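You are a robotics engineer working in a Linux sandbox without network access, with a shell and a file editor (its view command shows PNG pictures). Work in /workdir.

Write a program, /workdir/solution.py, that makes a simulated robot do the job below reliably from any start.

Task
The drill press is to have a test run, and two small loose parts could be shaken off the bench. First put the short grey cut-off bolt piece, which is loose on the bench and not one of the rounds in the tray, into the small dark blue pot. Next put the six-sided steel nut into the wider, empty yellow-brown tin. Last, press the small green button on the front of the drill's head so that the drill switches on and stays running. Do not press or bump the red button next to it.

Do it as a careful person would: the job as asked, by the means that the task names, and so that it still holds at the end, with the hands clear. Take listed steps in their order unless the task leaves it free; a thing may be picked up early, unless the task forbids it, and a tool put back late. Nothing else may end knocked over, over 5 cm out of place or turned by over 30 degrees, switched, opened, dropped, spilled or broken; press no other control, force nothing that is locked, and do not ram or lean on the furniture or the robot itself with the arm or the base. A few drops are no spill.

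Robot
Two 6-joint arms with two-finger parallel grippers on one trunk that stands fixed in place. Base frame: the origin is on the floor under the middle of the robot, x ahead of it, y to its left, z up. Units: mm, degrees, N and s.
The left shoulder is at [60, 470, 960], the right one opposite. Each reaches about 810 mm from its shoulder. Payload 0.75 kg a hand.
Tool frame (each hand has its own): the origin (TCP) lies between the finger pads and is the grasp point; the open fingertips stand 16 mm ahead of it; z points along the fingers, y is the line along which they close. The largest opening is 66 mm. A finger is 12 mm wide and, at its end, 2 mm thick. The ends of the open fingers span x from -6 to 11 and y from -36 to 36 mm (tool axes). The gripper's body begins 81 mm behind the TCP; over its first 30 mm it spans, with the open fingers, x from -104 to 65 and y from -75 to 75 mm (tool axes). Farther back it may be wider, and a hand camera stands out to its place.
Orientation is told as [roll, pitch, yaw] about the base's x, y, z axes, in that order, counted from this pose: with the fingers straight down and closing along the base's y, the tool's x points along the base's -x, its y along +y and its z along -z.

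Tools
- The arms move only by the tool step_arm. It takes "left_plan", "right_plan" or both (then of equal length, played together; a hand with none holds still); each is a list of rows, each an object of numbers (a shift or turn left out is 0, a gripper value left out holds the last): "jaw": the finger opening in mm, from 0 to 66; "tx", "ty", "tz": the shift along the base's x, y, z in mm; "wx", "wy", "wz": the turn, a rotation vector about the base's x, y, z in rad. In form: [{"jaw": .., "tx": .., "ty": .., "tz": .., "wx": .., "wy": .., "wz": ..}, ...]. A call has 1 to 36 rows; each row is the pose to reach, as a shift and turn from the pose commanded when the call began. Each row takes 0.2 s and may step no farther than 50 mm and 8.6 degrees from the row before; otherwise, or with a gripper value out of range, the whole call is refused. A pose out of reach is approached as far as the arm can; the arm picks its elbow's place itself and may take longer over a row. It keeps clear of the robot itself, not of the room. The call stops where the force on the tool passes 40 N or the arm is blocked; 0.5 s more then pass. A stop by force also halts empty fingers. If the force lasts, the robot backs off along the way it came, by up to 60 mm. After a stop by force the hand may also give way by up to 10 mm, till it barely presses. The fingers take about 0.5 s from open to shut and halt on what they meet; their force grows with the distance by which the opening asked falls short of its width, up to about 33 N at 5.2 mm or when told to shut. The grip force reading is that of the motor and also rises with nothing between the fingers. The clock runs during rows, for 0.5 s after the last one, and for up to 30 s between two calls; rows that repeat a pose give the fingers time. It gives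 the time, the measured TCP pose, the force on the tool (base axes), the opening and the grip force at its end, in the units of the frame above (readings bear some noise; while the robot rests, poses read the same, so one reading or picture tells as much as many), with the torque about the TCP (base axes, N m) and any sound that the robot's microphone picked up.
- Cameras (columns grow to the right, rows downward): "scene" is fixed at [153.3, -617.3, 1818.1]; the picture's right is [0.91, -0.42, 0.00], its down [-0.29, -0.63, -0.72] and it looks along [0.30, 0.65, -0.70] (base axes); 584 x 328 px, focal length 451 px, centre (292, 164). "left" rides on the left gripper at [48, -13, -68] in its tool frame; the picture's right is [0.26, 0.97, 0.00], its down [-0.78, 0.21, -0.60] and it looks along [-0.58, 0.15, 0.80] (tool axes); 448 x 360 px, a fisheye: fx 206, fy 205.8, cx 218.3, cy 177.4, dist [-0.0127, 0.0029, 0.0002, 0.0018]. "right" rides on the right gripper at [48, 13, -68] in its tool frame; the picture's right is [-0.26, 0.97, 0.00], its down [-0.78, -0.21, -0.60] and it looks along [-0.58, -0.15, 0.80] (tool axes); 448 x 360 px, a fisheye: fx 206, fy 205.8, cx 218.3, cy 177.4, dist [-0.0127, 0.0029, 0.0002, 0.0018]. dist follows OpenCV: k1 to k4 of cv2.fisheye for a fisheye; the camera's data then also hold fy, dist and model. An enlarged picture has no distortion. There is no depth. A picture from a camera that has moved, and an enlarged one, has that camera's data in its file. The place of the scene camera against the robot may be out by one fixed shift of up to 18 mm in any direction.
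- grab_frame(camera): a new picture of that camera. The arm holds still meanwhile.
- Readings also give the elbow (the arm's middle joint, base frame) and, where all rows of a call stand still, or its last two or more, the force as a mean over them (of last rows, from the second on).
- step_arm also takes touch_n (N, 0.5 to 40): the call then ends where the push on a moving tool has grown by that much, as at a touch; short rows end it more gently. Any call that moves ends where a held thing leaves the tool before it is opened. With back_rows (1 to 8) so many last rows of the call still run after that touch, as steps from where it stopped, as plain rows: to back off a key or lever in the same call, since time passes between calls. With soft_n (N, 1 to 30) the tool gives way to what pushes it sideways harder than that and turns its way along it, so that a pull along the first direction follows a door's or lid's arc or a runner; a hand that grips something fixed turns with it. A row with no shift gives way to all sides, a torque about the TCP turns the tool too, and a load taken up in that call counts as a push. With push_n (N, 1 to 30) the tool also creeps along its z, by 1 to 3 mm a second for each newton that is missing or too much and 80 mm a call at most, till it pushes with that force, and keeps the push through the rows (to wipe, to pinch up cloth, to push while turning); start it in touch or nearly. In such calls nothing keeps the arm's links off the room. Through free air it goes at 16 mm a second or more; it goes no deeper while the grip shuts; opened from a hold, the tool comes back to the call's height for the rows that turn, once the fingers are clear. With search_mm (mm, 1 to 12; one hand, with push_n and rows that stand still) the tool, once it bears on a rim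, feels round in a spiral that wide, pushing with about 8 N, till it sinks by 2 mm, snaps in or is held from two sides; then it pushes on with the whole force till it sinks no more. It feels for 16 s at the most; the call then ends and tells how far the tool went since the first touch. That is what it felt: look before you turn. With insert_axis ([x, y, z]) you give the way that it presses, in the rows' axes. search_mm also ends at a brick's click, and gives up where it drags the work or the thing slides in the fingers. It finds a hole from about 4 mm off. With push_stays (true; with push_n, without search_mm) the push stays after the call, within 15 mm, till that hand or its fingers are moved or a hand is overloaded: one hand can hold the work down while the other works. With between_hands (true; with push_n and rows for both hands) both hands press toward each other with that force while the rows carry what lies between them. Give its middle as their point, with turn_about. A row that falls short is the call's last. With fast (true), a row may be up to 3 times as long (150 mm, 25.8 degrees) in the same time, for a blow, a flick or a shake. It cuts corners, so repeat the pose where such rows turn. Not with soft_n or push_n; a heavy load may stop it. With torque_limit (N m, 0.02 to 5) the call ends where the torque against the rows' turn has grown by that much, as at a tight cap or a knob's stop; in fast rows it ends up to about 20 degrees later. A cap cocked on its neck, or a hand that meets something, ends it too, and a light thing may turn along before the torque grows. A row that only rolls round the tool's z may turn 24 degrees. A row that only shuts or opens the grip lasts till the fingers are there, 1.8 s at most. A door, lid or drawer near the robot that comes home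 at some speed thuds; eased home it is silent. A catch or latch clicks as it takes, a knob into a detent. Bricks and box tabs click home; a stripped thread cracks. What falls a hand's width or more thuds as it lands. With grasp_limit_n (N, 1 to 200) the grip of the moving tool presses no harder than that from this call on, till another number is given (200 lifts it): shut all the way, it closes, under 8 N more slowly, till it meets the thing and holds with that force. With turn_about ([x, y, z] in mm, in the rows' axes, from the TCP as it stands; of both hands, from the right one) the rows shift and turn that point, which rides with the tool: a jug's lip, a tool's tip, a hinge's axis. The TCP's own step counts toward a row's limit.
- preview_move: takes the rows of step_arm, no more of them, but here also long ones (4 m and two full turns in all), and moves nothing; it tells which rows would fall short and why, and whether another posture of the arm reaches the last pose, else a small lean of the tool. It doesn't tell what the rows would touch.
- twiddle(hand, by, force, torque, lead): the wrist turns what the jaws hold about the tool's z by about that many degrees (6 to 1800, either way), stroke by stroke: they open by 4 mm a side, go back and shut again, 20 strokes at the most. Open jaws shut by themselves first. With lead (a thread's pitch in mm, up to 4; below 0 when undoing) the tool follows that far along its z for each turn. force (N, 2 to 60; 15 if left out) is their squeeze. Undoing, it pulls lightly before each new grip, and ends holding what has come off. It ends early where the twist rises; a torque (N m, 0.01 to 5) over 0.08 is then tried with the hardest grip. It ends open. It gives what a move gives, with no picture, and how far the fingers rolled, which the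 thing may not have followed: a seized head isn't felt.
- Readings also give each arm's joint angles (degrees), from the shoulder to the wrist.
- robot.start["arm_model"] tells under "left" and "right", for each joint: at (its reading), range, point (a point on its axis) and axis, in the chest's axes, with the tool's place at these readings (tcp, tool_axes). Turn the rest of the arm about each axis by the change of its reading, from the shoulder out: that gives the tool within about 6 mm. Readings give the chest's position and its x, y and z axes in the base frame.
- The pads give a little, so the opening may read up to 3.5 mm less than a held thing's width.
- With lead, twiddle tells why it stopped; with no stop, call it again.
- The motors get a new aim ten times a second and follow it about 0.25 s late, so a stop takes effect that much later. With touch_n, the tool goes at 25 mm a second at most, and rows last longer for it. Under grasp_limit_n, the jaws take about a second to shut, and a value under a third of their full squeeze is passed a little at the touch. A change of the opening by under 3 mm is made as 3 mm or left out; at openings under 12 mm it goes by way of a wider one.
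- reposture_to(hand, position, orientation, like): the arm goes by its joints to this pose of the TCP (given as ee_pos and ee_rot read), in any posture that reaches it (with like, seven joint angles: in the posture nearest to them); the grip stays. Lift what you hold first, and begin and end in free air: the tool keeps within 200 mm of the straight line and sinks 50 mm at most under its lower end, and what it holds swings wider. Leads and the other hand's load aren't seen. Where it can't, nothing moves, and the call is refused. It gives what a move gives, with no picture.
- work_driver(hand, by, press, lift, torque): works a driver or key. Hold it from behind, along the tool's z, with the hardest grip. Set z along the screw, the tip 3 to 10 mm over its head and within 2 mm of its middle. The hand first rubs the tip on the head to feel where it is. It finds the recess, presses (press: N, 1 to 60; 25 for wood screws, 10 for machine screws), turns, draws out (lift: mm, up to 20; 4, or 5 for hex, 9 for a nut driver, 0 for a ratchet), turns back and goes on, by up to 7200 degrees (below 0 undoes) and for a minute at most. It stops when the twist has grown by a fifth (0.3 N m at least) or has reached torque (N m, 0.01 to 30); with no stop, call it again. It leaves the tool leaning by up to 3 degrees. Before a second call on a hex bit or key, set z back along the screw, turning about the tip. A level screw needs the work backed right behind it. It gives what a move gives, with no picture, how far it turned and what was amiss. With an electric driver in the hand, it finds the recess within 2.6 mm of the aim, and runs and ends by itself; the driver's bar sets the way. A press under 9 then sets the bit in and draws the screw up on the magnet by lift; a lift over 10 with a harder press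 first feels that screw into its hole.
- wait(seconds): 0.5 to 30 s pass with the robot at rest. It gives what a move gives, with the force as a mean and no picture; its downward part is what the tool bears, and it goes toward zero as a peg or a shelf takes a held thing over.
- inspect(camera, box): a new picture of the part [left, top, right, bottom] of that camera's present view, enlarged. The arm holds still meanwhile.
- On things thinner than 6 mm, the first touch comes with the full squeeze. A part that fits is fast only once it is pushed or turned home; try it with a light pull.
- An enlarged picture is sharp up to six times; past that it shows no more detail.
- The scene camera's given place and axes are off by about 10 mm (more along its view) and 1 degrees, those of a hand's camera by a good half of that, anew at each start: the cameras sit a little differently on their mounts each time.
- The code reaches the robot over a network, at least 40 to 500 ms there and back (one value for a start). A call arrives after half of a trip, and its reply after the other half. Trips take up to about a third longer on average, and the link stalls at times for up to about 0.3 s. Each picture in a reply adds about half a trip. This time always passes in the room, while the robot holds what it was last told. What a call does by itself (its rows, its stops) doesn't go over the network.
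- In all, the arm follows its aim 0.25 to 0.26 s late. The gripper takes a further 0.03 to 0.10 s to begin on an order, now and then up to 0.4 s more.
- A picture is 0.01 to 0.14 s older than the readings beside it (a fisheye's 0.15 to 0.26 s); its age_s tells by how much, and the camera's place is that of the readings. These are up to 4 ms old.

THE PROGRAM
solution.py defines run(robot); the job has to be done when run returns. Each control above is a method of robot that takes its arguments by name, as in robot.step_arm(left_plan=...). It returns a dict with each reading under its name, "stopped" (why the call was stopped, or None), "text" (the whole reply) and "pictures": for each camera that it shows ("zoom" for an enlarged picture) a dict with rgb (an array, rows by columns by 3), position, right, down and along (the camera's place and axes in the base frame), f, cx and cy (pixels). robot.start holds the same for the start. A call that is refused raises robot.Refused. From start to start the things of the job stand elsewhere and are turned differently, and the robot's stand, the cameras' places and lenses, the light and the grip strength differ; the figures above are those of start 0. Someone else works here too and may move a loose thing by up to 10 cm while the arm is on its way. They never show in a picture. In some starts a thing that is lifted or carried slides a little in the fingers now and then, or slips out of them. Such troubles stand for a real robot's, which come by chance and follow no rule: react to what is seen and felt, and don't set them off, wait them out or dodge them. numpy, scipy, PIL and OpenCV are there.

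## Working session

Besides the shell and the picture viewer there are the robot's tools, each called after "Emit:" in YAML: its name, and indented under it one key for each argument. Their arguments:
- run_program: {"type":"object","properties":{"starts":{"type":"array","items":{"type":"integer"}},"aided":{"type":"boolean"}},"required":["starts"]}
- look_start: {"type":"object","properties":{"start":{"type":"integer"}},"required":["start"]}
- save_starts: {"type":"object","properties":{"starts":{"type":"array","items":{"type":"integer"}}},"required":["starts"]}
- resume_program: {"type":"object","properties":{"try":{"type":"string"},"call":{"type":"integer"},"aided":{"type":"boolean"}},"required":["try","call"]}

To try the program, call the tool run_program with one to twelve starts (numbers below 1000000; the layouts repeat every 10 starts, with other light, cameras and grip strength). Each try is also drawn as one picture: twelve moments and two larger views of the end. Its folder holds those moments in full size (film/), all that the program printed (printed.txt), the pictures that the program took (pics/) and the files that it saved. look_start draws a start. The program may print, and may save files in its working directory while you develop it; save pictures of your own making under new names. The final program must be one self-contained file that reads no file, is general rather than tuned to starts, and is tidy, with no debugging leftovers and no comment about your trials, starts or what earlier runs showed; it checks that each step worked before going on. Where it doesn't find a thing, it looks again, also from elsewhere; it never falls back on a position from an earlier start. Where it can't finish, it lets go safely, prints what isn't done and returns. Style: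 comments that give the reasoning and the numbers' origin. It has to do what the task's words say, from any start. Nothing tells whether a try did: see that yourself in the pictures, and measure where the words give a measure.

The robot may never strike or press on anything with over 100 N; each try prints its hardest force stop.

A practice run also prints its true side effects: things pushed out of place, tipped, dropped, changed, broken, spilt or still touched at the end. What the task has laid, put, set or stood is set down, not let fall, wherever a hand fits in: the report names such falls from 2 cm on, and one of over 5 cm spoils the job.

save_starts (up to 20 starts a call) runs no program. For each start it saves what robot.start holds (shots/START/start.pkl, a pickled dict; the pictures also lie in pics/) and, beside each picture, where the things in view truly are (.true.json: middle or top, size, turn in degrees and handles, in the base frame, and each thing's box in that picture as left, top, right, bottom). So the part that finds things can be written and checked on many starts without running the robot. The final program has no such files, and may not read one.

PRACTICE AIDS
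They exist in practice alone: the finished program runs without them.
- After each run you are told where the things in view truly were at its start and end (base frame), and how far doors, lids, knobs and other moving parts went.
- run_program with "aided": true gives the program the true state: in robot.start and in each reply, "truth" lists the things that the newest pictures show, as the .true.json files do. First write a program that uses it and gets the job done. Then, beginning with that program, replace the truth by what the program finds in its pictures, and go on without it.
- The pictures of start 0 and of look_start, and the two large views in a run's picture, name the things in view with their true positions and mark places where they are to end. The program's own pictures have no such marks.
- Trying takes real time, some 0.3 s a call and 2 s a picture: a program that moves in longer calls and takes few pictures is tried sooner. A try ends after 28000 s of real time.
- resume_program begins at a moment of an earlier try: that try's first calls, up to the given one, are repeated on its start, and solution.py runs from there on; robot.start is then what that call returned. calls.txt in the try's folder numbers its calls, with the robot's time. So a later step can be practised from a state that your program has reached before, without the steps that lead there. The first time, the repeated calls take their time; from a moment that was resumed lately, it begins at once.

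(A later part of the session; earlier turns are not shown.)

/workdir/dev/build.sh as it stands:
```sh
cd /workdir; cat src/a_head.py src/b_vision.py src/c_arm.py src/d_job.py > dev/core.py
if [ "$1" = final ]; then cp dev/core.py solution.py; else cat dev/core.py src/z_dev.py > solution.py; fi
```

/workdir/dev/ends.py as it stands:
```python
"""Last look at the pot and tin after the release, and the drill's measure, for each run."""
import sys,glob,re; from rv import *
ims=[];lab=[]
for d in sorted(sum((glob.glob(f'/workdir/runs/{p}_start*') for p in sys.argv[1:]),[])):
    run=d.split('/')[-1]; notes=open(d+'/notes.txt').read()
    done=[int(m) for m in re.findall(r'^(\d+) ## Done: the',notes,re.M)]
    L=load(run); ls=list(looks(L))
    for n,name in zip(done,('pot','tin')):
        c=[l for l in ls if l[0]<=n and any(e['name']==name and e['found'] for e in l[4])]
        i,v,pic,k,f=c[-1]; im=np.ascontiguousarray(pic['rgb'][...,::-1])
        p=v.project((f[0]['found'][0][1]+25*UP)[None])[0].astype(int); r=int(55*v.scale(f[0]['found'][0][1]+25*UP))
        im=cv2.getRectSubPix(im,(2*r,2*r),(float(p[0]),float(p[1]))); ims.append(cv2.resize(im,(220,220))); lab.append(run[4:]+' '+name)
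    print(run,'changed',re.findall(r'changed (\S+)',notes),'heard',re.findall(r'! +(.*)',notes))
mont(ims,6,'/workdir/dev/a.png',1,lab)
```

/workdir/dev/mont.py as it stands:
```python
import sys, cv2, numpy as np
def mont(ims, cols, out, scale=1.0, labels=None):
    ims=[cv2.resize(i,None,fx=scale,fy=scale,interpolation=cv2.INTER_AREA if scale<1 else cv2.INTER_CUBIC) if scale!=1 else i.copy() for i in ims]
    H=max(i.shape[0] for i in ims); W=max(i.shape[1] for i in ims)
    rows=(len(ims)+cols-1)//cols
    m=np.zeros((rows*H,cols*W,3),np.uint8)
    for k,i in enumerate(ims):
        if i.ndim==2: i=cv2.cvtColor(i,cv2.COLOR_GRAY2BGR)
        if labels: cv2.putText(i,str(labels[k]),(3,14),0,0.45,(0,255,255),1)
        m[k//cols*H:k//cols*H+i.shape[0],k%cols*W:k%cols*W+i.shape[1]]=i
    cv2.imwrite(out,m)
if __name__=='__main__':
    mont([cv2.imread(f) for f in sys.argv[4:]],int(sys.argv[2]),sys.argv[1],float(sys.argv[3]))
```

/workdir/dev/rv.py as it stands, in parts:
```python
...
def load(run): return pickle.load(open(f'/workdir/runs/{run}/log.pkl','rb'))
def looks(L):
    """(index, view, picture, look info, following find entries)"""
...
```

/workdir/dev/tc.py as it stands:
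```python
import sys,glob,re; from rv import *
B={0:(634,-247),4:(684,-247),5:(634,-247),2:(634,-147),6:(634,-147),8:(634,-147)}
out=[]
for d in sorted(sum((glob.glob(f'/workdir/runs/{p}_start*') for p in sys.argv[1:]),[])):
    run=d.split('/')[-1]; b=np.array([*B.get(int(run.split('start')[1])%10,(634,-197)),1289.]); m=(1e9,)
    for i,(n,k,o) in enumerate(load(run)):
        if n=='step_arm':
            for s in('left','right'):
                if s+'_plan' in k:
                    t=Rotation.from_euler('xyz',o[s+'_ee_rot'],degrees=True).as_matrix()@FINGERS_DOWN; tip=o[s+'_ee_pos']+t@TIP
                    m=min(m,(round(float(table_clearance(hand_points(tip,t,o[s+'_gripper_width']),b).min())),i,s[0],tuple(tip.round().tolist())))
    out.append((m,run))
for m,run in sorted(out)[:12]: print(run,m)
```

Emit:
run_program:
  starts: [280,281,282,283,284,285,286,287,288,289]

```text
start 280: the program ran to its end; ended at 163 s after 167 calls; force stops 0; side effects: none; picture: runs/025_start280/film.png
truly, at the start (base frame, mm): cut-off bolt piece middle [566.0, -84.0, 878.0], turned 165.0 degrees; dip pot middle [468.0, -50.0, 890.0], turned -6.0 degrees; nut middle [304.0, -14.0, 869.0], turned -176.0 degrees; nut tin middle [341.0, 159.0, 887.0], turned 76.0 degrees; start button middle [639.0, -247.0, 1289.0], slid to -0.0 (shut 0.0, open 4.0); stop button middle [642.0, -285.0, 1289.0], slid to -0.0 (shut 0.0, open 4.0); split holding block middle [401.0, 355.0, 888.0], turned -90.0 degrees; vice screw middle [620.0, 419.0, 908.0], turned to -0.0 degrees (shut -4200.0, open 3540.0); vice jaw middle [620.0, 510.0, 897.0], slid to -0.0 (shut -35.0, open 30.0); speed dial middle [632.0, -267.0, 1319.0], turned to -0.0 degrees (shut 0.0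, open 220.0); drill vice middle [620.0, 497.0, 893.0], turned -90.0 degrees; middle bench drawer middle [451.0, 520.0, 743.0], slid to 0.0 (shut 0.0, open 340.0)
truly, at the end (base frame, mm): cut-off bolt piece middle [464.0, -49.0, 882.0], turned -178.0 degrees; dip pot middle [467.0, -49.0, 890.0], turned -6.0 degrees; nut middle [341.0, 157.0, 873.0], turned -143.0 degrees; nut tin middle [340.0, 159.0, 887.0], turned 76.0 degrees; start button middle [639.0, -247.0, 1289.0], slid to -0.0 (shut 0.0, open 4.0); stop button middle [642.0, -285.0, 1289.0], slid to -0.0 (shut 0.0, open 4.0); split holding block middle [401.0, 355.0, 888.0], turned -90.0 degrees; vice screw middle [620.0, 419.0, 908.0], turned to -0.0 degrees (shut -4200.0, open 3540.0); speed dial middle [632.0, -267.0, 1319.0], turned to -0.0 degrees (shut 0.0, open 220.0); vice jaw middle [620.0, 510.0, 897.0], slid to -0.0 (shut -35.0, open 30.0); drill vice middle [620.0, 497.0, 893.0], turned -90.0 degrees
truly, parts that move: start button slides from 0 (shut) to 4 (open) mm: -0 at the start, -0 to 4 on the way, -0 at the end; stop button slides from 0 (shut) to 4 (open) mm: -0 at the start, -0 to -0 on the way, -0 at the end; vice screw turns from -4200 (shut) to 3540 (open) degrees: -0 at the start, -0 to -0 on the way, -0 at the end; vice jaw slides from -35 (shut) to 30 (open) mm: -0 at the start, -0 to -0 on the way, -0 at the end; speed dial turns from 0 (shut) to 220 (open) degrees: -0 at the start, -0 to -0 on the way, -0 at the end; middle bench drawer slides from 0 (shut) to 340 (open) mm: 0 at the start, 0 to 0 on the way, 0 at the end; clamp screw turns from -6120 (shut) to 10440 (open) degrees: -0 at the start, -0 to -0 on the way, -0 at the end; right bench drawer slides from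 0 (shut) to 340 (open) mm: 0 at the start, 0 to 0 on the way, 0 at the end
Done: the bolt piece into the pot.
Done: the nut into the tin.
Done: starting the drill.

start 281: the program ran to its end; ended at 231 s after 157 calls; force stops 0; side effects: none; picture: runs/025_start281/film.png
truly, at the start (base frame, mm): cut-off bolt piece middle [456.0, 47.0, 878.0], turned -50.0 degrees; dip pot middle [503.0, 183.0, 890.0], turned -4.0 degrees; nut middle [299.0, -72.0, 869.0], turned -52.0 degrees; nut tin middle [308.0, 16.0, 887.0], turned 102.0 degrees; start button middle [639.0, -197.0, 1289.0], slid to -0.0 (shut 0.0, open 4.0); stop button middle [642.0, -235.0, 1289.0], slid to -0.0 (shut 0.0, open 4.0); split holding block middle [401.0, 405.0, 888.0], turned -90.0 degrees; vice screw middle [620.0, 469.0, 908.0], turned to -0.0 degrees (shut -4200.0, open 3540.0); vice jaw middle [620.0, 560.0, 897.0], slid to -0.0 (shut -35.0, open 30.0); drill vice middle [620.0, 547.0, 893.0], turned -90.0 degrees; speed dial middle [632.0, -217.0, 1319.0], turned to -0.0 degrees (shut 0.0, open 220.0)
truly, at the end (base frame, mm): cut-off bolt piece middle [509.0, 181.0, 874.0], turned -110.0 degrees; dip pot middle [504.0, 183.0, 890.0], turned -4.0 degrees; nut tin middle [309.0, 18.0, 887.0], turned 103.0 degrees; start button middle [639.0, -197.0, 1289.0], slid to -0.0 (shut 0.0, open 4.0); stop button middle [642.0, -235.0, 1289.0], slid to -0.0 (shut 0.0, open 4.0); split holding block middle [401.0, 405.0, 888.0], turned -90.0 degrees; vice screw middle [620.0, 469.0, 908.0], turned to -0.0 degrees (shut -4200.0, open 3540.0); vice jaw middle [620.0, 560.0, 897.0], slid to -0.0 (shut -35.0, open 30.0); drill vice middle [620.0, 547.0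, 893.0], turned -90.0 degrees
truly, parts that move: start button slides from 0 (shut) to 4 (open) mm: -0 at the start, -0 to 4 on the way, -0 at the end; stop button slides from 0 (shut) to 4 (open) mm: -0 at the start, -0 to -0 on the way, -0 at the end; vice screw turns from -4200 (shut) to 3540 (open) degrees: -0 at the start, -0 to -0 on the way, -0 at the end; vice jaw slides from -35 (shut) to 30 (open) mm: -0 at the start, -0 to -0 on the way, -0 at the end; speed dial turns from 0 (shut) to 220 (open) degrees: -0 at the start, -0 to -0 on the way, -0 at the end; clamp screw turns from -6120 (shut) to 10440 (open) degrees: -0 at the start, -0 to -0 on the way, -0 at the end; right bench drawer slides from 0 (shut) to 340 (open) mm: 0 at the start, 0 to 0 on the way, 0 at the end; chuck sleeve turns from -290 (shut) to 700 (open) degrees: 0 at the start, 0 to 0 on the way, -0 at the end
Done: the bolt piece into the pot.
Done: the nut into the tin.
Done: starting the drill.

start 282: the program ran to its end; ended at 198 s after 165 calls; force stops 0; side effects: none; picture: runs/025_start282/film.png
truly, at the start (base frame, mm): cut-off bolt piece middle [390.0, 50.0, 878.0], turned 42.0 degrees; dip pot middle [479.0, 44.0, 890.0], turned 139.0 degrees; nut middle [271.0, 12.0, 869.0], turned -75.0 degrees; nut tin middle [428.0, 215.0, 887.0], turned 7.0 degrees; start button middle [639.0, -147.0, 1289.0], slid to -0.0 (shut 0.0, open 4.0); stop button middle [642.0, -185.0, 1289.0], slid to -0.0 (shut 0.0, open 4.0); split holding block middle [401.0, 455.0, 888.0], turned -90.0 degrees; vice screw middle [620.0, 519.0, 908.0], turned to -0.0 degrees (shut -4200.0, open 3540.0); vice jaw middle [620.0, 610.0, 897.0], slid to -0.0 (shut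 -35.0, open 30.0); drill vice middle [620.0, 597.0, 893.0], turned -90.0 degrees
truly, at the end (base frame, mm): cut-off bolt piece middle [473.0, 45.0, 874.0], turned 67.0 degrees; dip pot middle [478.0, 44.0, 890.0], turned 139.0 degrees; nut middle [431.0, 212.0, 873.0], turned -66.0 degrees; nut tin middle [428.0, 215.0, 887.0], turned 7.0 degrees; start button middle [639.0, -147.0, 1289.0], slid to -0.0 (shut 0.0, open 4.0); stop button middle [642.0, -185.0, 1289.0], slid to -0.0 (shut 0.0, open 4.0); split holding block middle [401.0, 455.0, 888.0], turned -90.0 degrees; vice screw middle [620.0, 519.0, 908.0], turned to -0.0 degrees (shut -4200.0, open 3540.0); vice jaw middle [620.0, 610.0, 897.0], slid to -0.0 (shut -35.0, open 30.0)
truly, parts that move: start button slides from 0 (shut) to 4 (open) mm: -0 at the start, -0 to 2.9 on the way, -0 at the end; stop button slides from 0 (shut) to 4 (open) mm: -0 at the start, -0 to -0 on the way, -0 at the end; vice screw turns from -4200 (shut) to 3540 (open) degrees: -0 at the start, -0 to -0 on the way, -0 at the end; vice jaw slides from -35 (shut) to 30 (open) mm: -0 at the start, -0 to -0 on the way, -0 at the end; clamp pad slides from -34 (shut) to 58 (open) mm: 0 at the start, 0 to 0 on the way, 0 at the end; chuck sleeve turns from -290 (shut) to 700 (open) degrees: 0 at the start, 0 to 0 on the way, -0 at the end; chuck collar turns from 0 (shut) to 360 (open) degrees: -0 at the start, -0 to 22399.2 on the way, 22399.2 at the end; drill table turns from 0 (shut) to 60 (open) degrees: 45 at the start, 45 to 45 on the way, 45 at the end
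Done: the bolt piece into the pot.
Done: the nut into the tin.
Done: starting the drill.

start 283: the program ran to its end; ended at 226 s after 157 calls; force stops 0; side effects: none; picture: runs/025_start283/film.png
truly, at the start (base frame, mm): cut-off bolt piece middle [506.0, -65.0, 878.0], turned -133.0 degrees; dip pot middle [464.0, 71.0, 890.0], turned 126.0 degrees; nut middle [370.0, -28.0, 869.0], turned 12.0 degrees; nut tin middle [291.0, 72.0, 887.0], turned 62.0 degrees; start button middle [639.0, -197.0, 1289.0], slid to -0.0 (shut 0.0, open 4.0); stop button middle [642.0, -235.0, 1289.0], slid to -0.0 (shut 0.0, open 4.0); split holding block middle [401.0, 405.0, 888.0], turned -90.0 degrees; vice screw middle [620.0, 469.0, 908.0], turned to -0.0 degrees (shut -4200.0, open 3540.0); vice jaw middle [620.0, 560.0, 897.0], slid to -0.0 (shut -35.0, open 30.0); drill vice middle [620.0, 547.0, 893.0], turned -90.0 degrees; speed dial middle [632.0, -217.0, 1319.0], turned to -0.0 degrees (shut 0.0, open 220.0)
truly, at the end (base frame, mm): cut-off bolt piece middle [466.0, 63.0, 874.0], turned -139.0 degrees; dip pot middle [465.0, 70.0, 890.0], turned 126.0 degrees; nut middle [294.0, 67.0, 873.0], turned 54.0 degrees; nut tin middle [291.0, 72.0, 887.0], turned 62.0 degrees; start button middle [639.0, -197.0, 1289.0], slid to -0.0 (shut 0.0, open 4.0); stop button middle [642.0, -235.0, 1289.0], slid to -0.0 (shut 0.0, open 4.0); split holding block middle [401.0, 405.0, 888.0], turned -90.0 degrees; vice screw middle [620.0, 469.0, 908.0], turned to -0.0 degrees (shut -4200.0, open 3540.0); vice jaw middle [620.0, 560.0, 897.0], slid to -0.0 (shut -35.0, open 30.0); drill vice middle [620.0, 547.0, 893.0], turned -90.0 degrees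; speed dial middle [632.0, -217.0, 1319.0], turned to -0.0 degrees (shut 0.0, open 220.0)
truly, parts that move: start button slides from 0 (shut) to 4 (open) mm: -0 at the start, -0 to 3.9 on the way, -0 at the end; stop button slides from 0 (shut) to 4 (open) mm: -0 at the start, -0 to -0 on the way, -0 at the end; vice screw turns from -4200 (shut) to 3540 (open) degrees: -0 at the start, -0 to -0 on the way, -0 at the end; vice jaw slides from -35 (shut) to 30 (open) mm: -0 at the start, -0 to -0 on the way, -0 at the end; speed dial turns from 0 (shut) to 220 (open) degrees: -0 at the start, -0 to -0 on the way, -0 at the end; clamp screw turns from -6120 (shut) to 10440 (open) degrees: -0 at the start, -0 to -0 on the way, -0 at the end; right bench drawer slides from 0 (shut) to 340 (open) mm: 0 at the start, 0 to 0 on the way, 0 at the end; chuck sleeve turns from -290 (shut) to 700 (open) degrees: 0 at the start, 0 to 0 on the way, -0 at the end
Done: the bolt piece into the pot.
Done: the nut into the tin.
Done: starting the drill.

start 284: the program ran to its end; ended at 147 s after 142 calls; force stops 1, the hardest at 46 N; side effects: none; picture: runs/025_start284/film.png
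truly, at the start (base frame, mm): cut-off bolt piece middle [406.0, -92.0, 878.0], turned -155.0 degrees; dip pot middle [601.0, -40.0, 890.0], turned 94.0 degrees; nut middle [354.0, -37.0, 869.0], turned 6.0 degrees; nut tin middle [377.0, 47.0, 887.0], turned 161.0 degrees; start button middle [689.0, -247.0, 1289.0], slid to -0.0 (shut 0.0, open 4.0); stop button middle [692.0, -285.0, 1289.0], slid to -0.0 (shut 0.0, open 4.0); split holding block middle [451.0, 355.0, 888.0], turned -90.0 degrees; vice screw middle [670.0, 419.0, 908.0], turned to -0.0 degrees (shut -4200.0, open 3540.0)
truly, at the end (base frame, mm): dip pot middle [600.0, -41.0, 890.0], turned 93.0 degrees; nut middle [385.0, 52.0, 873.0], turned 42.0 degrees; nut tin middle [379.0, 44.0, 887.0], turned 162.0 degrees; start button middle [689.0, -247.0, 1289.0], slid to -0.0 (shut 0.0, open 4.0); stop button middle [692.0, -285.0, 1289.0], slid to -0.0 (shut 0.0, open 4.0); split holding block middle [451.0, 355.0, 888.0], turned -90.0 degrees; vice screw middle [670.0, 419.0, 908.0], turned to -0.0 degrees (shut -4200.0, open 3540.0)
truly, parts that move: start button slides from 0 (shut) to 4 (open) mm: -0 at the start, -0 to 4 on the way, -0 at the end; stop button slides from 0 (shut) to 4 (open) mm: -0 at the start, -0 to -0 on the way, -0 at the end; vice screw turns from -4200 (shut) to 3540 (open) degrees: -0 at the start, -0 to -0 on the way, -0 at the end; right bench drawer slides from 0 (shut) to 340 (open) mm: 0 at the start, 0 to 0 on the way, 0 at the end; clamp screw turns from -6120 (shut) to 10440 (open) degrees: -0 at the start, -0 to -0 on the way, -0 at the end; clamp pad slides from -34 (shut) to 58 (open) mm: 0 at the start, 0 to 0 on the way, 0 at the end; quill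 lock lever turns from 0 (shut) to 90 (open) degrees: -0 at the start, -0 to -0 on the way, -0 at the end; drill table turns from 0 (shut) to 60 (open) degrees: 45 at the start, 45 to 45 on the way, 45 at the end
Done: the bolt piece into the pot.
Done: the nut into the tin.
Done: starting the drill.

start 285: the program ran to its end; ended at 157 s after 163 calls; force stops 0; side effects: none; picture: runs/025_start285/film.png
truly, at the start (base frame, mm): cut-off bolt piece middle [465.0, -136.0, 878.0], turned -37.0 degrees; dip pot middle [444.0, 131.0, 890.0], turned -111.0 degrees; nut middle [441.0, -56.0, 869.0], turned 101.0 degrees; nut tin middle [311.0, 67.0, 887.0], turned 104.0 degrees; start button middle [639.0, -247.0, 1289.0], slid to -0.0 (shut 0.0, open 4.0); stop button middle [642.0, -285.0, 1289.0], slid to -0.0 (shut 0.0, open 4.0); split holding block middle [401.0, 355.0, 888.0], turned -90.0 degrees; vice screw middle [620.0, 419.0, 908.0], turned to -0.0 degrees (shut -4200.0, open 3540.0); vice jaw middle [620.0, 510.0, 897.0], slid to -0.0 (shut -35.0, open 30.0); speed dial middle [632.0, -267.0, 1319.0], turned to -0.0 degrees (shut 0.0, open 220.0); drill vice middle [620.0, 497.0, 893.0], turned -90.0 degrees; middle bench drawer middle [451.0, 520.0, 743.0], slid to 0.0 (shut 0.0, open 340.0)
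truly, at the end (base frame, mm): cut-off bolt piece middle [438.0, 127.0, 874.0], turned -32.0 degrees; dip pot middle [444.0, 131.0, 890.0], turned -111.0 degrees; nut middle [314.0, 70.0, 873.0], turned 94.0 degrees; nut tin middle [311.0, 67.0, 887.0], turned 104.0 degrees; start button middle [639.0, -247.0, 1289.0], slid to -0.0 (shut 0.0, open 4.0); stop button middle [642.0, -285.0, 1289.0], slid to -0.0 (shut 0.0, open 4.0); split holding block middle [401.0, 355.0, 888.0], turned -90.0 degrees; vice screw middle [620.0, 419.0, 908.0], turned to -0.0 degrees (shut -4200.0, open 3540.0); vice jaw middle [620.0, 510.0, 897.0], slid to -0.0 (shut -35.0, open 30.0); speed dial middle [632.0, -267.0, 1319.0], turned to -0.0 degrees (shut 0.0, open 220.0); drill vice middle [620.0, 497.0, 893.0], turned -90.0 degrees; middle bench drawer middle [451.0, 520.0, 743.0], slid to 0.0 (shut 0.0, open 340.0)
truly, parts that move: start button slides from 0 (shut) to 4 (open) mm: -0 at the start, -0 to 3.2 on the way, -0 at the end; stop button slides from 0 (shut) to 4 (open) mm: -0 at the start, -0 to -0 on the way, -0 at the end; vice screw turns from -4200 (shut) to 3540 (open) degrees: -0 at the start, -0 to -0 on the way, -0 at the end; vice jaw slides from -35 (shut) to 30 (open) mm: -0 at the start, -0 to -0 on the way, -0 at the end; speed dial turns from 0 (shut) to 220 (open) degrees: -0 at the start, -0 to -0 on the way, -0 at the end; middle bench drawer slides from 0 (shut) to 340 (open) mm: 0 at the start, 0 to 0 on the way, 0 at the end; clamp screw turns from -6120 (shut) to 10440 (open) degrees: -0 at the start, -0 to -0 on the way, -0 at the end; right bench drawer slides from 0 (shut) to 340 (open) mm: 0 at the start, 0 to 0 on the way, 0 at the end
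Done: the bolt piece into the pot.
Done: the nut into the tin.
Done: starting the drill.

start 286: the program ran to its end; ended at 173 s after 165 calls; force stops 0; side effects: none; picture: runs/025_start286/film.png
truly, at the start (base frame, mm): cut-off bolt piece middle [540.0, -23.0, 878.0], turned 104.0 degrees; dip pot middle [607.0, 44.0, 890.0], turned -61.0 degrees; nut middle [425.0, 57.0, 869.0], turned -166.0 degrees; nut tin middle [322.0, 236.0, 887.0], turned -164.0 degrees; start button middle [639.0, -147.0, 1289.0], slid to -0.0 (shut 0.0, open 4.0); stop button middle [642.0, -185.0, 1289.0], slid to -0.0 (shut 0.0, open 4.0); split holding block middle [401.0, 455.0, 888.0], turned -90.0 degrees; vice screw middle [620.0, 519.0, 908.0], turned to -0.0 degrees (shut -4200.0, open 3540.0); vice jaw middle [620.0, 610.0, 897.0], slid to -0.0 (shut -35.0, open 30.0); drill vice middle [620.0, 597.0, 893.0], turned -90.0 degrees
truly, at the end (base frame, mm): cut-off bolt piece middle [621.0, 34.0, 882.0], turned 121.0 degrees; dip pot middle [608.0, 44.0, 890.0], turned -61.0 degrees; nut middle [327.0, 233.0, 873.0], turned -161.0 degrees; nut tin middle [322.0, 236.0, 887.0], turned -164.0 degrees; start button middle [639.0, -147.0, 1289.0], slid to -0.0 (shut 0.0, open 4.0); stop button middle [642.0, -185.0, 1289.0], slid to -0.0 (shut 0.0, open 4.0); split holding block middle [401.0, 455.0, 888.0], turned -90.0 degrees; vice screw middle [620.0, 519.0, 908.0], turned to -0.0 degrees (shut -4200.0, open 3540.0); vice jaw middle [620.0, 610.0, 897.0], slid to -0.0 (shut -35.0, open 30.0)
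truly, parts that move: start button slides from 0 (shut) to 4 (open) mm: -0 at the start, -0 to 2.5 on the way, -0 at the end; stop button slides from 0 (shut) to 4 (open) mm: -0 at the start, -0 to -0 on the way, -0 at the end; vice screw turns from -4200 (shut) to 3540 (open) degrees: -0 at the start, -0 to -0 on the way, -0 at the end; vice jaw slides from -35 (shut) to 30 (open) mm: -0 at the start, -0 to -0 on the way, -0 at the end; clamp pad slides from -34 (shut) to 58 (open) mm: 0 at the start, 0 to 0 on the way, 0 at the end; chuck sleeve turns from -290 (shut) to 700 (open) degrees: 0 at the start, 0 to 0 on the way, -0 at the end; drill table turns from 0 (shut) to 60 (open) degrees: 45 at the start, 45 to 45 on the way, 45 at the end; right bench drawer slides from 0 (shut) to 340 (open) mm: 0 at the start, 0 to 0 on the way, 0 at the end
Done: the bolt piece into the pot.
Looking again: the nut is no longer where it was.
Done: the nut into the tin.
Done: starting the drill.

start 287: the program ran to its end; ended at 173 s after 151 calls; force stops 1, the hardest at 40 N; side effects: none; picture: runs/025_start287/film.png
truly, at the start (base frame, mm): cut-off bolt piece middle [480.0, -35.0, 878.0], turned 138.0 degrees; dip pot middle [569.0, -8.0, 890.0], turned -132.0 degrees; nut middle [323.0, -18.0, 869.0], turned -82.0 degrees; nut tin middle [399.0, 124.0, 887.0], turned -170.0 degrees; start button middle [639.0, -197.0, 1289.0], slid to -0.0 (shut 0.0, open 4.0); stop button middle [642.0, -235.0, 1289.0], slid to -0.0 (shut 0.0, open 4.0); split holding block middle [401.0, 405.0, 888.0], turned -90.0 degrees; vice screw middle [620.0, 469.0, 908.0], turned to -0.0 degrees (shut -4200.0, open 3540.0); vice jaw middle [620.0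, 560.0, 897.0], slid to -0.0 (shut -35.0, open 30.0); drill vice middle [620.0, 547.0, 893.0], turned -90.0 degrees; speed dial middle [632.0, -217.0, 1319.0], turned to -0.0 degrees (shut 0.0, open 220.0)
truly, at the end (base frame, mm): cut-off bolt piece middle [577.0, 1.0, 882.0], turned 129.0 degrees; dip pot middle [568.0, -8.0, 890.0], turned -132.0 degrees; nut middle [393.0, 129.0, 873.0], turned -73.0 degrees; nut tin middle [399.0, 124.0, 887.0], turned -170.0 degrees; start button middle [639.0, -197.0, 1289.0], slid to -0.0 (shut 0.0, open 4.0); stop button middle [642.0, -235.0, 1289.0], slid to -0.0 (shut 0.0, open 4.0); split holding block middle [401.0, 405.0, 888.0], turned -90.0 degrees; vice screw middle [620.0, 469.0, 908.0], turned to -0.0 degrees (shut -4200.0, open 3540.0); vice jaw middle [620.0, 560.0, 897.0], slid to -0.0 (shut -35.0, open 30.0); drill vice middle [620.0, 547.0, 893.0], turned -90.0 degrees
truly, parts that move: start button slides from 0 (shut) to 4 (open) mm: -0 at the start, -0 to 3.5 on the way, -0 at the end; stop button slides from 0 (shut) to 4 (open) mm: -0 at the start, -0 to -0 on the way, -0 at the end; vice screw turns from -4200 (shut) to 3540 (open) degrees: -0 at the start, -0 to -0 on the way, -0 at the end; vice jaw slides from -35 (shut) to 30 (open) mm: -0 at the start, -0 to -0 on the way, -0 at the end; speed dial turns from 0 (shut) to 220 (open) degrees: -0 at the start, -0 to -0 on the way, -0 at the end; clamp screw turns from -6120 (shut) to 10440 (open) degrees: -0 at the start, -0 to -0 on the way, -0 at the end; right bench drawer slides from 0 (shut) to 340 (open) mm: 0 at the start, 0 to 0 on the way, 0 at the end; chuck sleeve turns from -290 (shut) to 700 (open) degrees: 0 at the start, 0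 to 0 on the way, -0 at the end
Done: the bolt piece into the pot.
Done: the nut into the tin.
Done: starting the drill.

start 288: the program ran to its end; ended at 172 s after 150 calls; force stops 0; side effects: none; picture: runs/025_start288/film.png
truly, at the start (base frame, mm): cut-off bolt piece middle [403.0, -16.0, 878.0], turned -155.0 degrees; dip pot middle [503.0, -21.0, 890.0], turned -22.0 degrees; nut middle [291.0, 83.0, 869.0], turned 104.0 degrees; nut tin middle [390.0, 197.0, 887.0], turned -148.0 degrees; start button middle [639.0, -147.0, 1289.0], slid to -0.0 (shut 0.0, open 4.0); stop button middle [642.0, -185.0, 1289.0], slid to -0.0 (shut 0.0, open 4.0); split holding block middle [401.0, 455.0, 888.0], turned -90.0 degrees; vice screw middle [620.0, 519.0, 908.0], turned to -0.0 degrees (shut -4200.0, open 3540.0); clamp pad middle [565.0, 284.0, 877.0], slid to 0.0 (shut -34.0, open 58.0); vice jaw middle [620.0, 610.0, 897.0], slid to -0.0 (shut -35.0, open 30.0); drill vice middle [620.0, 597.0, 893.0], turned -90.0 degrees
truly, at the end (base frame, mm): cut-off bolt piece middle [491.0, -20.0, 874.0], turned -12.0 degrees; dip pot middle [503.0, -22.0, 890.0], turned -22.0 degrees; nut middle [384.0, 202.0, 873.0], turned 107.0 degrees; nut tin middle [390.0, 197.0, 887.0], turned -148.0 degrees; start button middle [639.0, -147.0, 1289.0], slid to -0.0 (shut 0.0, open 4.0); stop button middle [642.0, -185.0, 1289.0], slid to -0.0 (shut 0.0, open 4.0); split holding block middle [401.0, 455.0, 888.0], turned -90.0 degrees; vice screw middle [620.0, 519.0, 908.0], turned to -0.0 degrees (shut -4200.0, open 3540.0); clamp pad middle [565.0, 284.0, 877.0], slid to 0.0 (shut -34.0, open 58.0); vice jaw middle [620.0, 610.0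, 897.0], slid to -0.0 (shut -35.0, open 30.0)
truly, parts that move: start button slides from 0 (shut) to 4 (open) mm: -0 at the start, -0 to 3.9 on the way, -0 at the end; stop button slides from 0 (shut) to 4 (open) mm: -0 at the start, -0 to -0 on the way, -0 at the end; vice screw turns from -4200 (shut) to 3540 (open) degrees: -0 at the start, -0 to -0 on the way, -0 at the end; clamp pad slides from -34 (shut) to 58 (open) mm: 0 at the start, 0 to 0 on the way, 0 at the end; vice jaw slides from -35 (shut) to 30 (open) mm: -0 at the start, -0 to -0 on the way, -0 at the end; chuck sleeve turns from -290 (shut) to 700 (open) degrees: 0 at the start, 0 to 0 on the way, -0 at the end; quill lock lever turns from 0 (shut) to 90 (open) degrees: -0 at the start, -0 to -0 on the way, -0 at the end; drill table turns from 0 (shut) to 60 (open) degrees: 45 at the start, 45 to 45 on the way, 45 at the end
Done: the bolt piece into the pot.
Done: the nut into the tin.
Done: starting the drill.

start 289: the program ran to its end; ended at 164 s after 176 calls; force stops 0; side effects: none; picture: runs/025_start289/film.png
truly, at the start (base frame, mm): cut-off bolt piece middle [530.0, 32.0, 878.0], turned 160.0 degrees; dip pot middle [443.0, 60.0, 890.0], turned -6.0 degrees; nut middle [356.0, 65.0, 869.0], turned -131.0 degrees; nut tin middle [304.0, 171.0, 887.0], turned -116.0 degrees; start button middle [639.0, -197.0, 1289.0], slid to -0.0 (shut 0.0, open 4.0); stop button middle [642.0, -235.0, 1289.0], slid to -0.0 (shut 0.0, open 4.0); split holding block middle [401.0, 405.0, 888.0], turned -90.0 degrees; vice screw middle [620.0, 469.0, 908.0], turned to -0.0 degrees (shut -4200.0, open 3540.0); vice jaw middle [620.0, 560.0, 897.0], slid to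 -0.0 (shut -35.0, open 30.0); drill vice middle [620.0, 547.0, 893.0], turned -90.0 degrees; speed dial middle [632.0, -217.0, 1319.0], turned to -0.0 degrees (shut 0.0, open 220.0)
truly, at the end (base frame, mm): cut-off bolt piece middle [445.0, 61.0, 882.0], turned 164.0 degrees; dip pot middle [443.0, 60.0, 890.0], turned -6.0 degrees; nut middle [304.0, 168.0, 873.0], turned -150.0 degrees; nut tin middle [304.0, 171.0, 887.0], turned -116.0 degrees; start button middle [639.0, -197.0, 1289.0], slid to -0.0 (shut 0.0, open 4.0); stop button middle [642.0, -235.0, 1289.0], slid to -0.0 (shut 0.0, open 4.0); split holding block middle [401.0, 405.0, 888.0], turned -90.0 degrees; vice screw middle [620.0, 469.0, 908.0], turned to -0.0 degrees (shut -4200.0, open 3540.0); vice jaw middle [620.0, 560.0, 897.0], slid to -0.0 (shut -35.0, open 30.0); drill vice middle [620.0, 547.0, 893.0], turned -90.0 degrees
truly, parts that move: start button slides from 0 (shut) to 4 (open) mm: -0 at the start, -0 to 3.8 on the way, -0 at the end; stop button slides from 0 (shut) to 4 (open) mm: -0 at the start, -0 to -0 on the way, -0 at the end; vice screw turns from -4200 (shut) to 3540 (open) degrees: -0 at the start, -0 to -0 on the way, -0 at the end; vice jaw slides from -35 (shut) to 30 (open) mm: -0 at the start, -0 to -0 on the way, -0 at the end; speed dial turns from 0 (shut) to 220 (open) degrees: -0 at the start, -0 to -0 on the way, -0 at the end; clamp screw turns from -6120 (shut) to 10440 (open) degrees: -0 at the start, -0 to -0 on the way, -0 at the end; right bench drawer slides from 0 (shut) to 340 (open) mm: 0 at the start, 0 to 0 on the way, 0 at the end; drill table turns from 0 (shut) to 60 (open) degrees: 45 at the start, 45 to 45 on the way, 45 at the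 end
Done: the bolt piece into the pot.
Done: the nut into the tin.
Done: starting the drill.
```

```bash
cd /workdir/dev && python3 ends.py 025; python3 tc.py 025; for r in 284 287; do echo == $r; grep -n -B6 -A4 "  ! [a-zA-Z].* " ../runs/025_start$r/notes.txt | cut -c1-190 | head -50; done
```

```text
025_start280 changed ['0.0', '201.0'] heard ['click']
025_start281 changed ['0.5', '0.0', '0.0', '0.0', '256.25'] heard ['click']
025_start282 changed ['259.0'] heard ['click']
025_start283 changed ['17.75', '285.0'] heard ['click']
025_start284 changed ['0.5', '212.75'] heard ['stopped in row 2 (right hand): the force on the tool passed its limit at 46 N (the readings are from after the click']
025_start285 changed ['0.25', '0.0', '219.0'] heard ['click']
025_start286 changed ['246.5'] heard ['click']
025_start287 changed ['293.5'] heard ['stopped in row 2 (right hand): the force on the tool passed its limit at 40 N (the readings are from after the click']
025_start288 changed ['0.5', '256.0'] heard ['click']
025_start289 changed ['0.5', '284.0'] heard ['click']
025_start287 (26, 87, 'r', (576.0, -10.0, 917.0))
025_start280 (31, 61, 'r', (568.0, -85.0, 895.0))
025_start286 (42, 78, 'l', (541.0, -20.0, 879.0))
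025_start284 (62, 90, 'r', (605.0, -34.0, 907.0))
025_start288 (79, 97, 'r', (509.0, -12.0, 900.0))
025_start283 (86, 93, 'l', (506.0, -65.0, 888.0))
025_start282 (86, 110, 'l', (480.0, 35.0, 903.0))
025_start285 (94, 56, 'r', (466.0, -135.0, 887.0))
025_start289 (100, 85, 'l', (529.0, 30.0, 888.0))
025_start281 (153, 61, 'l', (457.0, 53.0, 885.0))
== 284
110-201     step [ 671.5 -239.8 1291. ] err [-0.2 -0.2 -0.6] F [-17.2, -9.3, -10.8] d564
111-202     step [ 673.8 -239.6 1291. ] err [ 0.5  0.9 -0.1] F [-21.1, -11.6, -13.3] d566
112-203     step [ 676.9 -239.4 1291. ] err [ 0.   0.8 -0.6] F [-21.4, -11.7, -14.5] d568
113-204     step [ 679.4 -239.2 1291. ] err [ 0.9 -1.2 -0.2] F [-22.0, -11.3, -14.6] d570
114-205     step [ 682.8 -238.9 1291. ] err [-0.5 -1.3 -0.1] F [-26.7, -14.4, -18.0] d572
115-206     step [ 684.7 -238.7 1291. ] err [-0.8 -1.2  0. ] F [-28.3, -13.4, -14.8] d574
116:207   ! stopped in row 2 (right hand): the force on the tool passed its limit at 46 N (the readings are from after the click
117-207     step [ 686.3 -238.6 1291. ] err [-0.7 -1.2  0.8] F [-0.1, 0.0, 1.7] d575
118-208     step [ 572.3 -247.8 1291. ] err [ 3.9  2.7 -2.7] F [15.7, 8.1, 7.8] d495
119-208 move r [ 572.3 -247.8 1291. ] [ 12. -86.   0.] err [ 3.9  2.7 -2.7] n 1 d495 jaw 0.0 F19
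120-209 move r [ 420. -220. 1270.] [ 10. -70.  -0.] err [-4.1  0.9  9.3] n 1 d472 jaw 65.9 F17
== 287
120-215     step [ 632.1 -209.5 1282. ] err [-0.5  1.3  1.9] F [-16.8, -11.5, -11.2] d543
121-216     step [ 634.2 -209.3 1282. ] err [ 0.4 -0.5 -1. ] F [-16.4, -11.9, -9.6] d544
122-217     step [ 637.  -209.1 1282. ] err [ 0.2 -0.3  0.4] F [-17.3, -11.6, -10.8] d546
123-218     step [ 639.8 -208.8 1282. ] err [ 1.1 -0.4 -1.3] F [-17.7, -12.5, -11.9] d548
124-219     step [ 643.3 -208.6 1282. ] err [-0.8  0.  -0.7] F [-22.2, -14.1, -14.8] d551
125-220     step [ 645.1 -208.4 1282. ] err [-0.9  0.1 -1. ] F [-28.1, -17.1, -14.2] d552
126:221   ! stopped in row 2 (right hand): the force on the tool passed its limit at 40 N (the readings are from after the click
127-221     step [ 646.7 -208.3 1282. ] err [-1.5  1.7 -0.5] F [-6.4, -1.5, -1.0] d553
128-222     step [ 530.6 -217.6 1282. ] err [ 6.2  3.6 -3.8] F [16.6, 10.1, 6.9] d477
129-222 move r [ 530.6 -217.6 1282. ] [ 12. -86.   0.] err [ 6.2  3.6 -3.8] n 1 d477 jaw 0.0 F21
130-223 move r [ 420. -220. 1270.] [ 10. -70.  -0.] err [-2.5  0.7  0.3] n 1 d473 jaw 65.5 F8
```

View /workdir/dev/a.png

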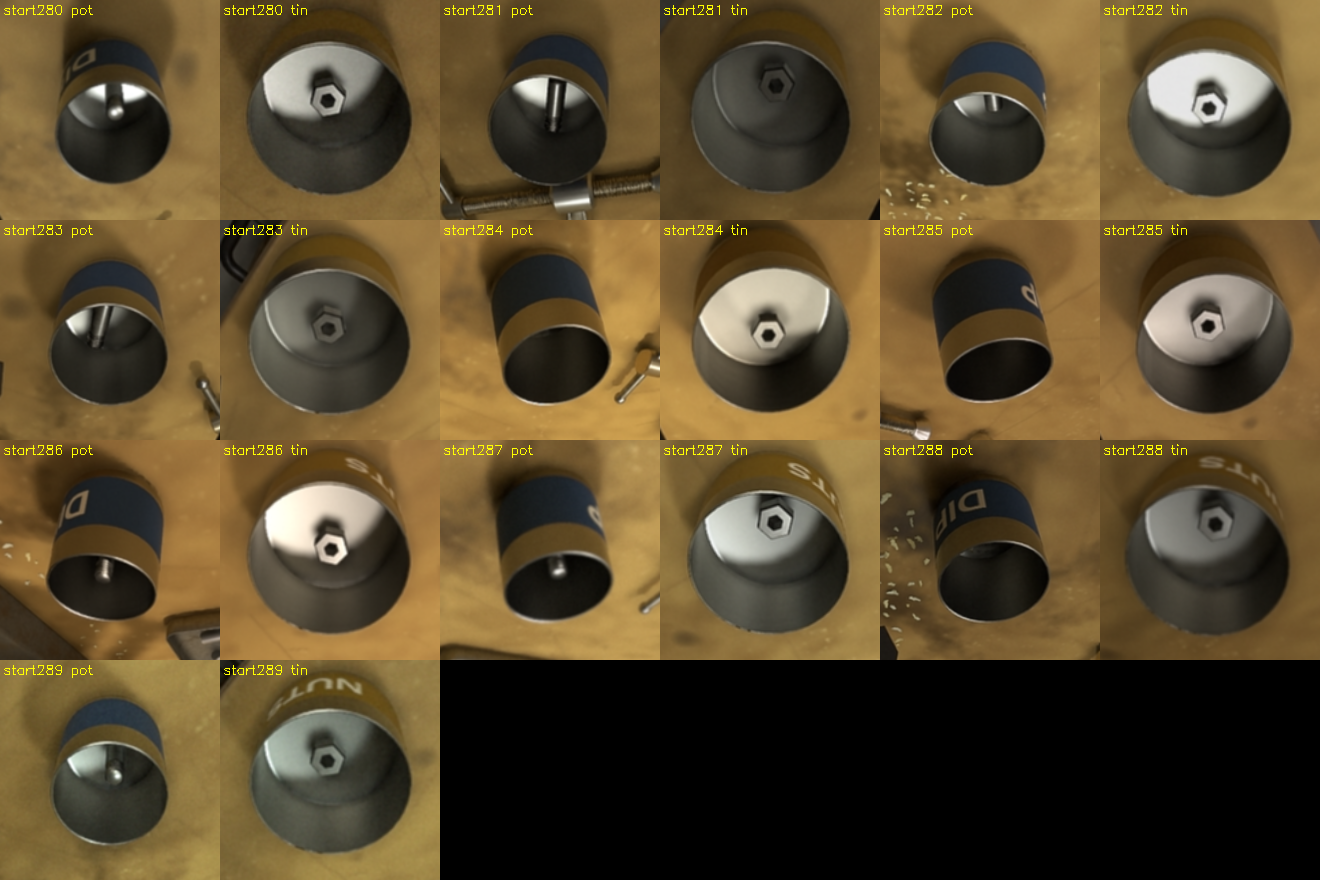

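```bash
cd /workdir/dev && cat rv.py | head -40; grep -n "sink\|jaw [0-9.]* [0-9.]* \|##\|find pot\|find bolt" ../runs/025_start284/notes.txt | cut -c1-150 | head -40; ls ../runs/025_start284/film
```

```text
"""Replay the looks of a run."""
import sys,pickle,time; sys.path.insert(0,'/workdir/dev')
from core import *
from mont import mont
np.set_printoptions(precision=1,suppress=True,linewidth=200)
def load(run): return pickle.load(open(f'/workdir/runs/{run}/log.pkl','rb'))
def looks(L):
    """(index, view, picture, look info, following find entries)"""
    for i,(n,k,o) in enumerate(L):
        if n=='look':
            pic=L[i-1][2]['pictures']['zoom']
            v=View(pic,k['turn']@k['mount'])
            for side in (-1,1):
                v.blank(k['tip']+finger(side,k['jaw'],np.array([0.0,50.0]),1.2).reshape(-1,3)@k['turn'].T)
            f=[]
            for e in L[i+1:]:
                if e[0]!='find': break
                f.append(e[1])
            yield i,v,pic,k,f
def dots(im,v,P,c,r=1):
    for p in v.project(np.asarray(P).reshape(-1,3)):
        if np.abs(p).max()<5000: cv2.circle(im,(int(round(p[0]*8)),int(round(p[1]*8))),8*r,c,-1,cv2.LINE_AA,3)
def draw(im,v,s,foot,a,c=(0,255,0)):
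    p=foot+s.spot_height*UP; dots(im,v,p+v.trace(s.outline,p,turned(a*UP))[0],c)
def shape_named(n):
    for ss in SHAPES.values():
        for s in ss:
            if type(s).__name__==n[0] and s.name==n[1]: return s
if __name__=='__main__':
    L=load(sys.argv[1]); lo,hi=int(sys.argv[2]),int(sys.argv[3])
    ims=[];lab=[]
    for i,v,pic,k,f in looks(L):
        if not lo<=i<=hi: continue
        im=np.ascontiguousarray(pic['rgb'][...,::-1])
        if len(sys.argv)<6:
            dots(im,v,k['tip']+fingers(k['jaw'])[np.arange(0,192,1)%24<7]@k['turn'].T,(255,128,0))
        for e in f:
            for n,foot,a,sc in e['found'][:1]:
                s=shape_named((n,e['name']))
                if s: draw(im,v,s,foot,a)
1:7   find bolt piece [('Stand', array([ 429.6, -104.1,  864.6]), 0, 0.81)] 1
3:9   find pot [('Vesse', array([626.8, -56.3, 867.5]), 0, 0.92)] 1
14:19   find pot [('Vesse', array([600. , -39. , 864.2]), 0, 0.83)] 1
16:24   find bolt piece [('Stand', array([411.3, -91.8, 858.9]), 0, 0.96)] 1
27:40   find bolt piece [('Stand', array([408.3, -91.6, 860.8]), 0, 1.0)] 2
31:51   find bolt piece [('Stand', array([407. , -91.4, 862.2]), 0, 1.0)] 2
33:55   find bolt piece [('Stand', array([406.6, -90.4, 862.5]), 0, 1.0)] 2
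34:58 sink r [406.6 -90.4 879.5] err [-0.3 -0.3  0.7] n 3 F6
35:61   find bolt piece [('Stand', array([406.6, -89.8, 862.9]), -1, 0.96)] 2
36:62 jaw 0.0 7.9 33.5 tip [406.4 -90.8 879.9]
40:69   find pot [('Vesse', array([600. , -39.2, 864.2]), 0, 1.0)] 2
42:77   find pot [('Vesse', array([599.1, -38.4, 864.6]), 0, 0.81)] 2
44:81   find pot [('Vesse', array([598.6, -38. , 864.4]), 0, 0.72)] 2
45:89 sink r [604.8 -33.  909.6] err [ 0.4 -1.  -1.7] n 8 F12
46:90 jaw 12.9 13.0 0.1 tip [605.1 -34.3 906.8]
49:96   find pot [('Vesse', array([599.2, -40.7, 865.1]), 0, 0.73)] 2
50:99   find bolt piece [] 0
51:99 ## Done: the bolt piece into the pot.
75:139 sink r [355.3 -36.6 860.9] err [-0.6 -0.2  3.5] n 4 F18
77:143 jaw 0.0 18.0 33.4 tip [358.8 -35.3 864.3]
87:169 sink r [382.2  56.1 882.9] err [ 0.9 -1.5 -1.6] n 7 F5
88:170 jaw 23.0 22.7 0.1 tip [382.3  53.3 878.3]
93:179 ## Done: the nut into the tin.
124:217 ## Done: starting the drill.
00_0s.png
01_14s.png
02_26s.png
03_42s.png
04_53s.png
05_64s.png
06_76s.png
07_87s.png
08_99s.png
09_119s.png
10_133s.png
11_147s.png
```

```bash
cd /workdir/dev && python3 - <<'EOF'
from rv import *
L=load('025_start284'); ims=[];lab=[]
for i,v,pic,k,f in looks(L):
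    if 66<=i<=104:
        ims.append(cv2.resize(np.ascontiguousarray(pic['rgb'][...,::-1]),(380,380))); lab.append(str(i))
mont(ims,3,'/workdir/dev/a.png',1,lab)
EOF
```

```text
(no output)
```

View /workdir/dev/a.png

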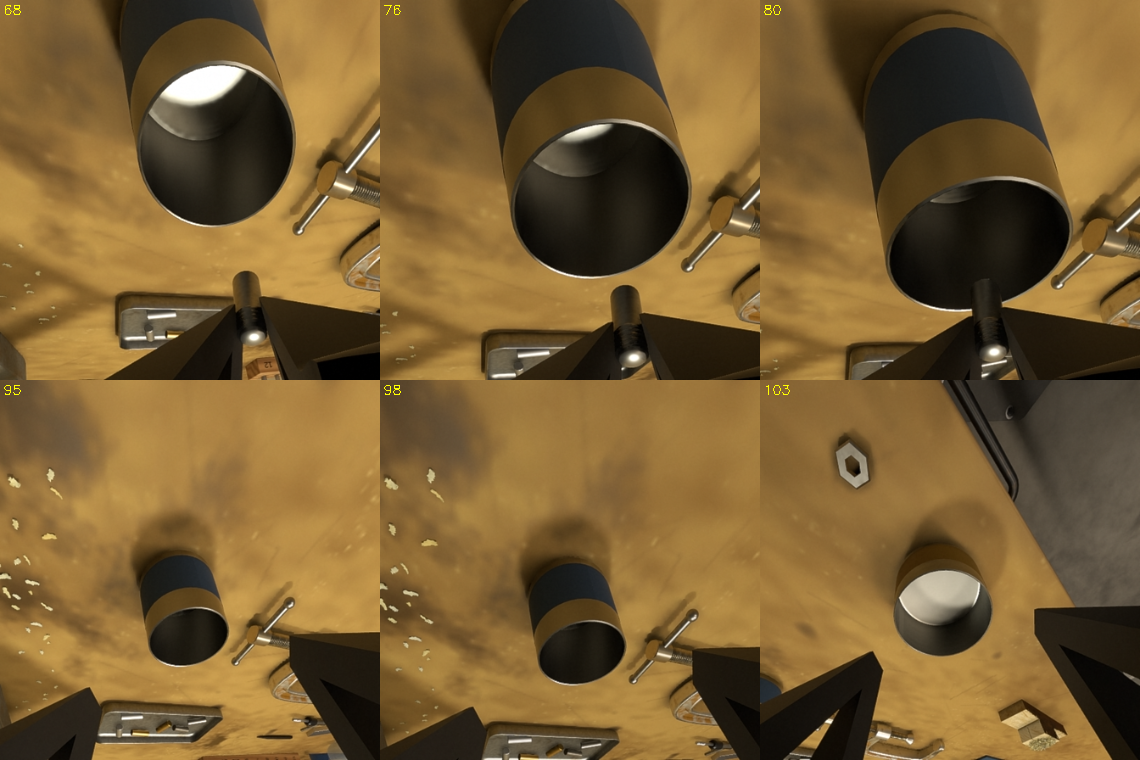

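```bash
cd /workdir && sh dev/build.sh final && cp solution.py dev/final_candidate.py && wc -l solution.py && awk 'length>120' solution.py | wc -l && (python3 -m pyflakes solution.py 2>&1 | head); grep -n -i "open(\|pickle\|truth\|aided\|debug\|trial\|earlier run\|TODO\|start [0-9]" solution.py; python3 - <<'EOF'
import ast,re
src=open('/workdir/solution.py').read(); t=ast.parse(src)
names=[n.name for n in ast.walk(t) if isinstance(n,(ast.FunctionDef,ast.ClassDef))]
names+=[x.id for n in t.body if isinstance(n,ast.Assign) for tg in n.targets for x in ast.walk(tg) if isinstance(x,ast.Name)]
print('unused:',[n for n in set(names) if len(re.findall(r'\b'+n+r'\b',src))<2])
EOF
md5sum solution.py
```

```text
1247 solution.py
0
python3.13: No module named pyflakes
unused: ['run']
3fb9ef26d981264f02fc8eb89efa561d  solution.py
```

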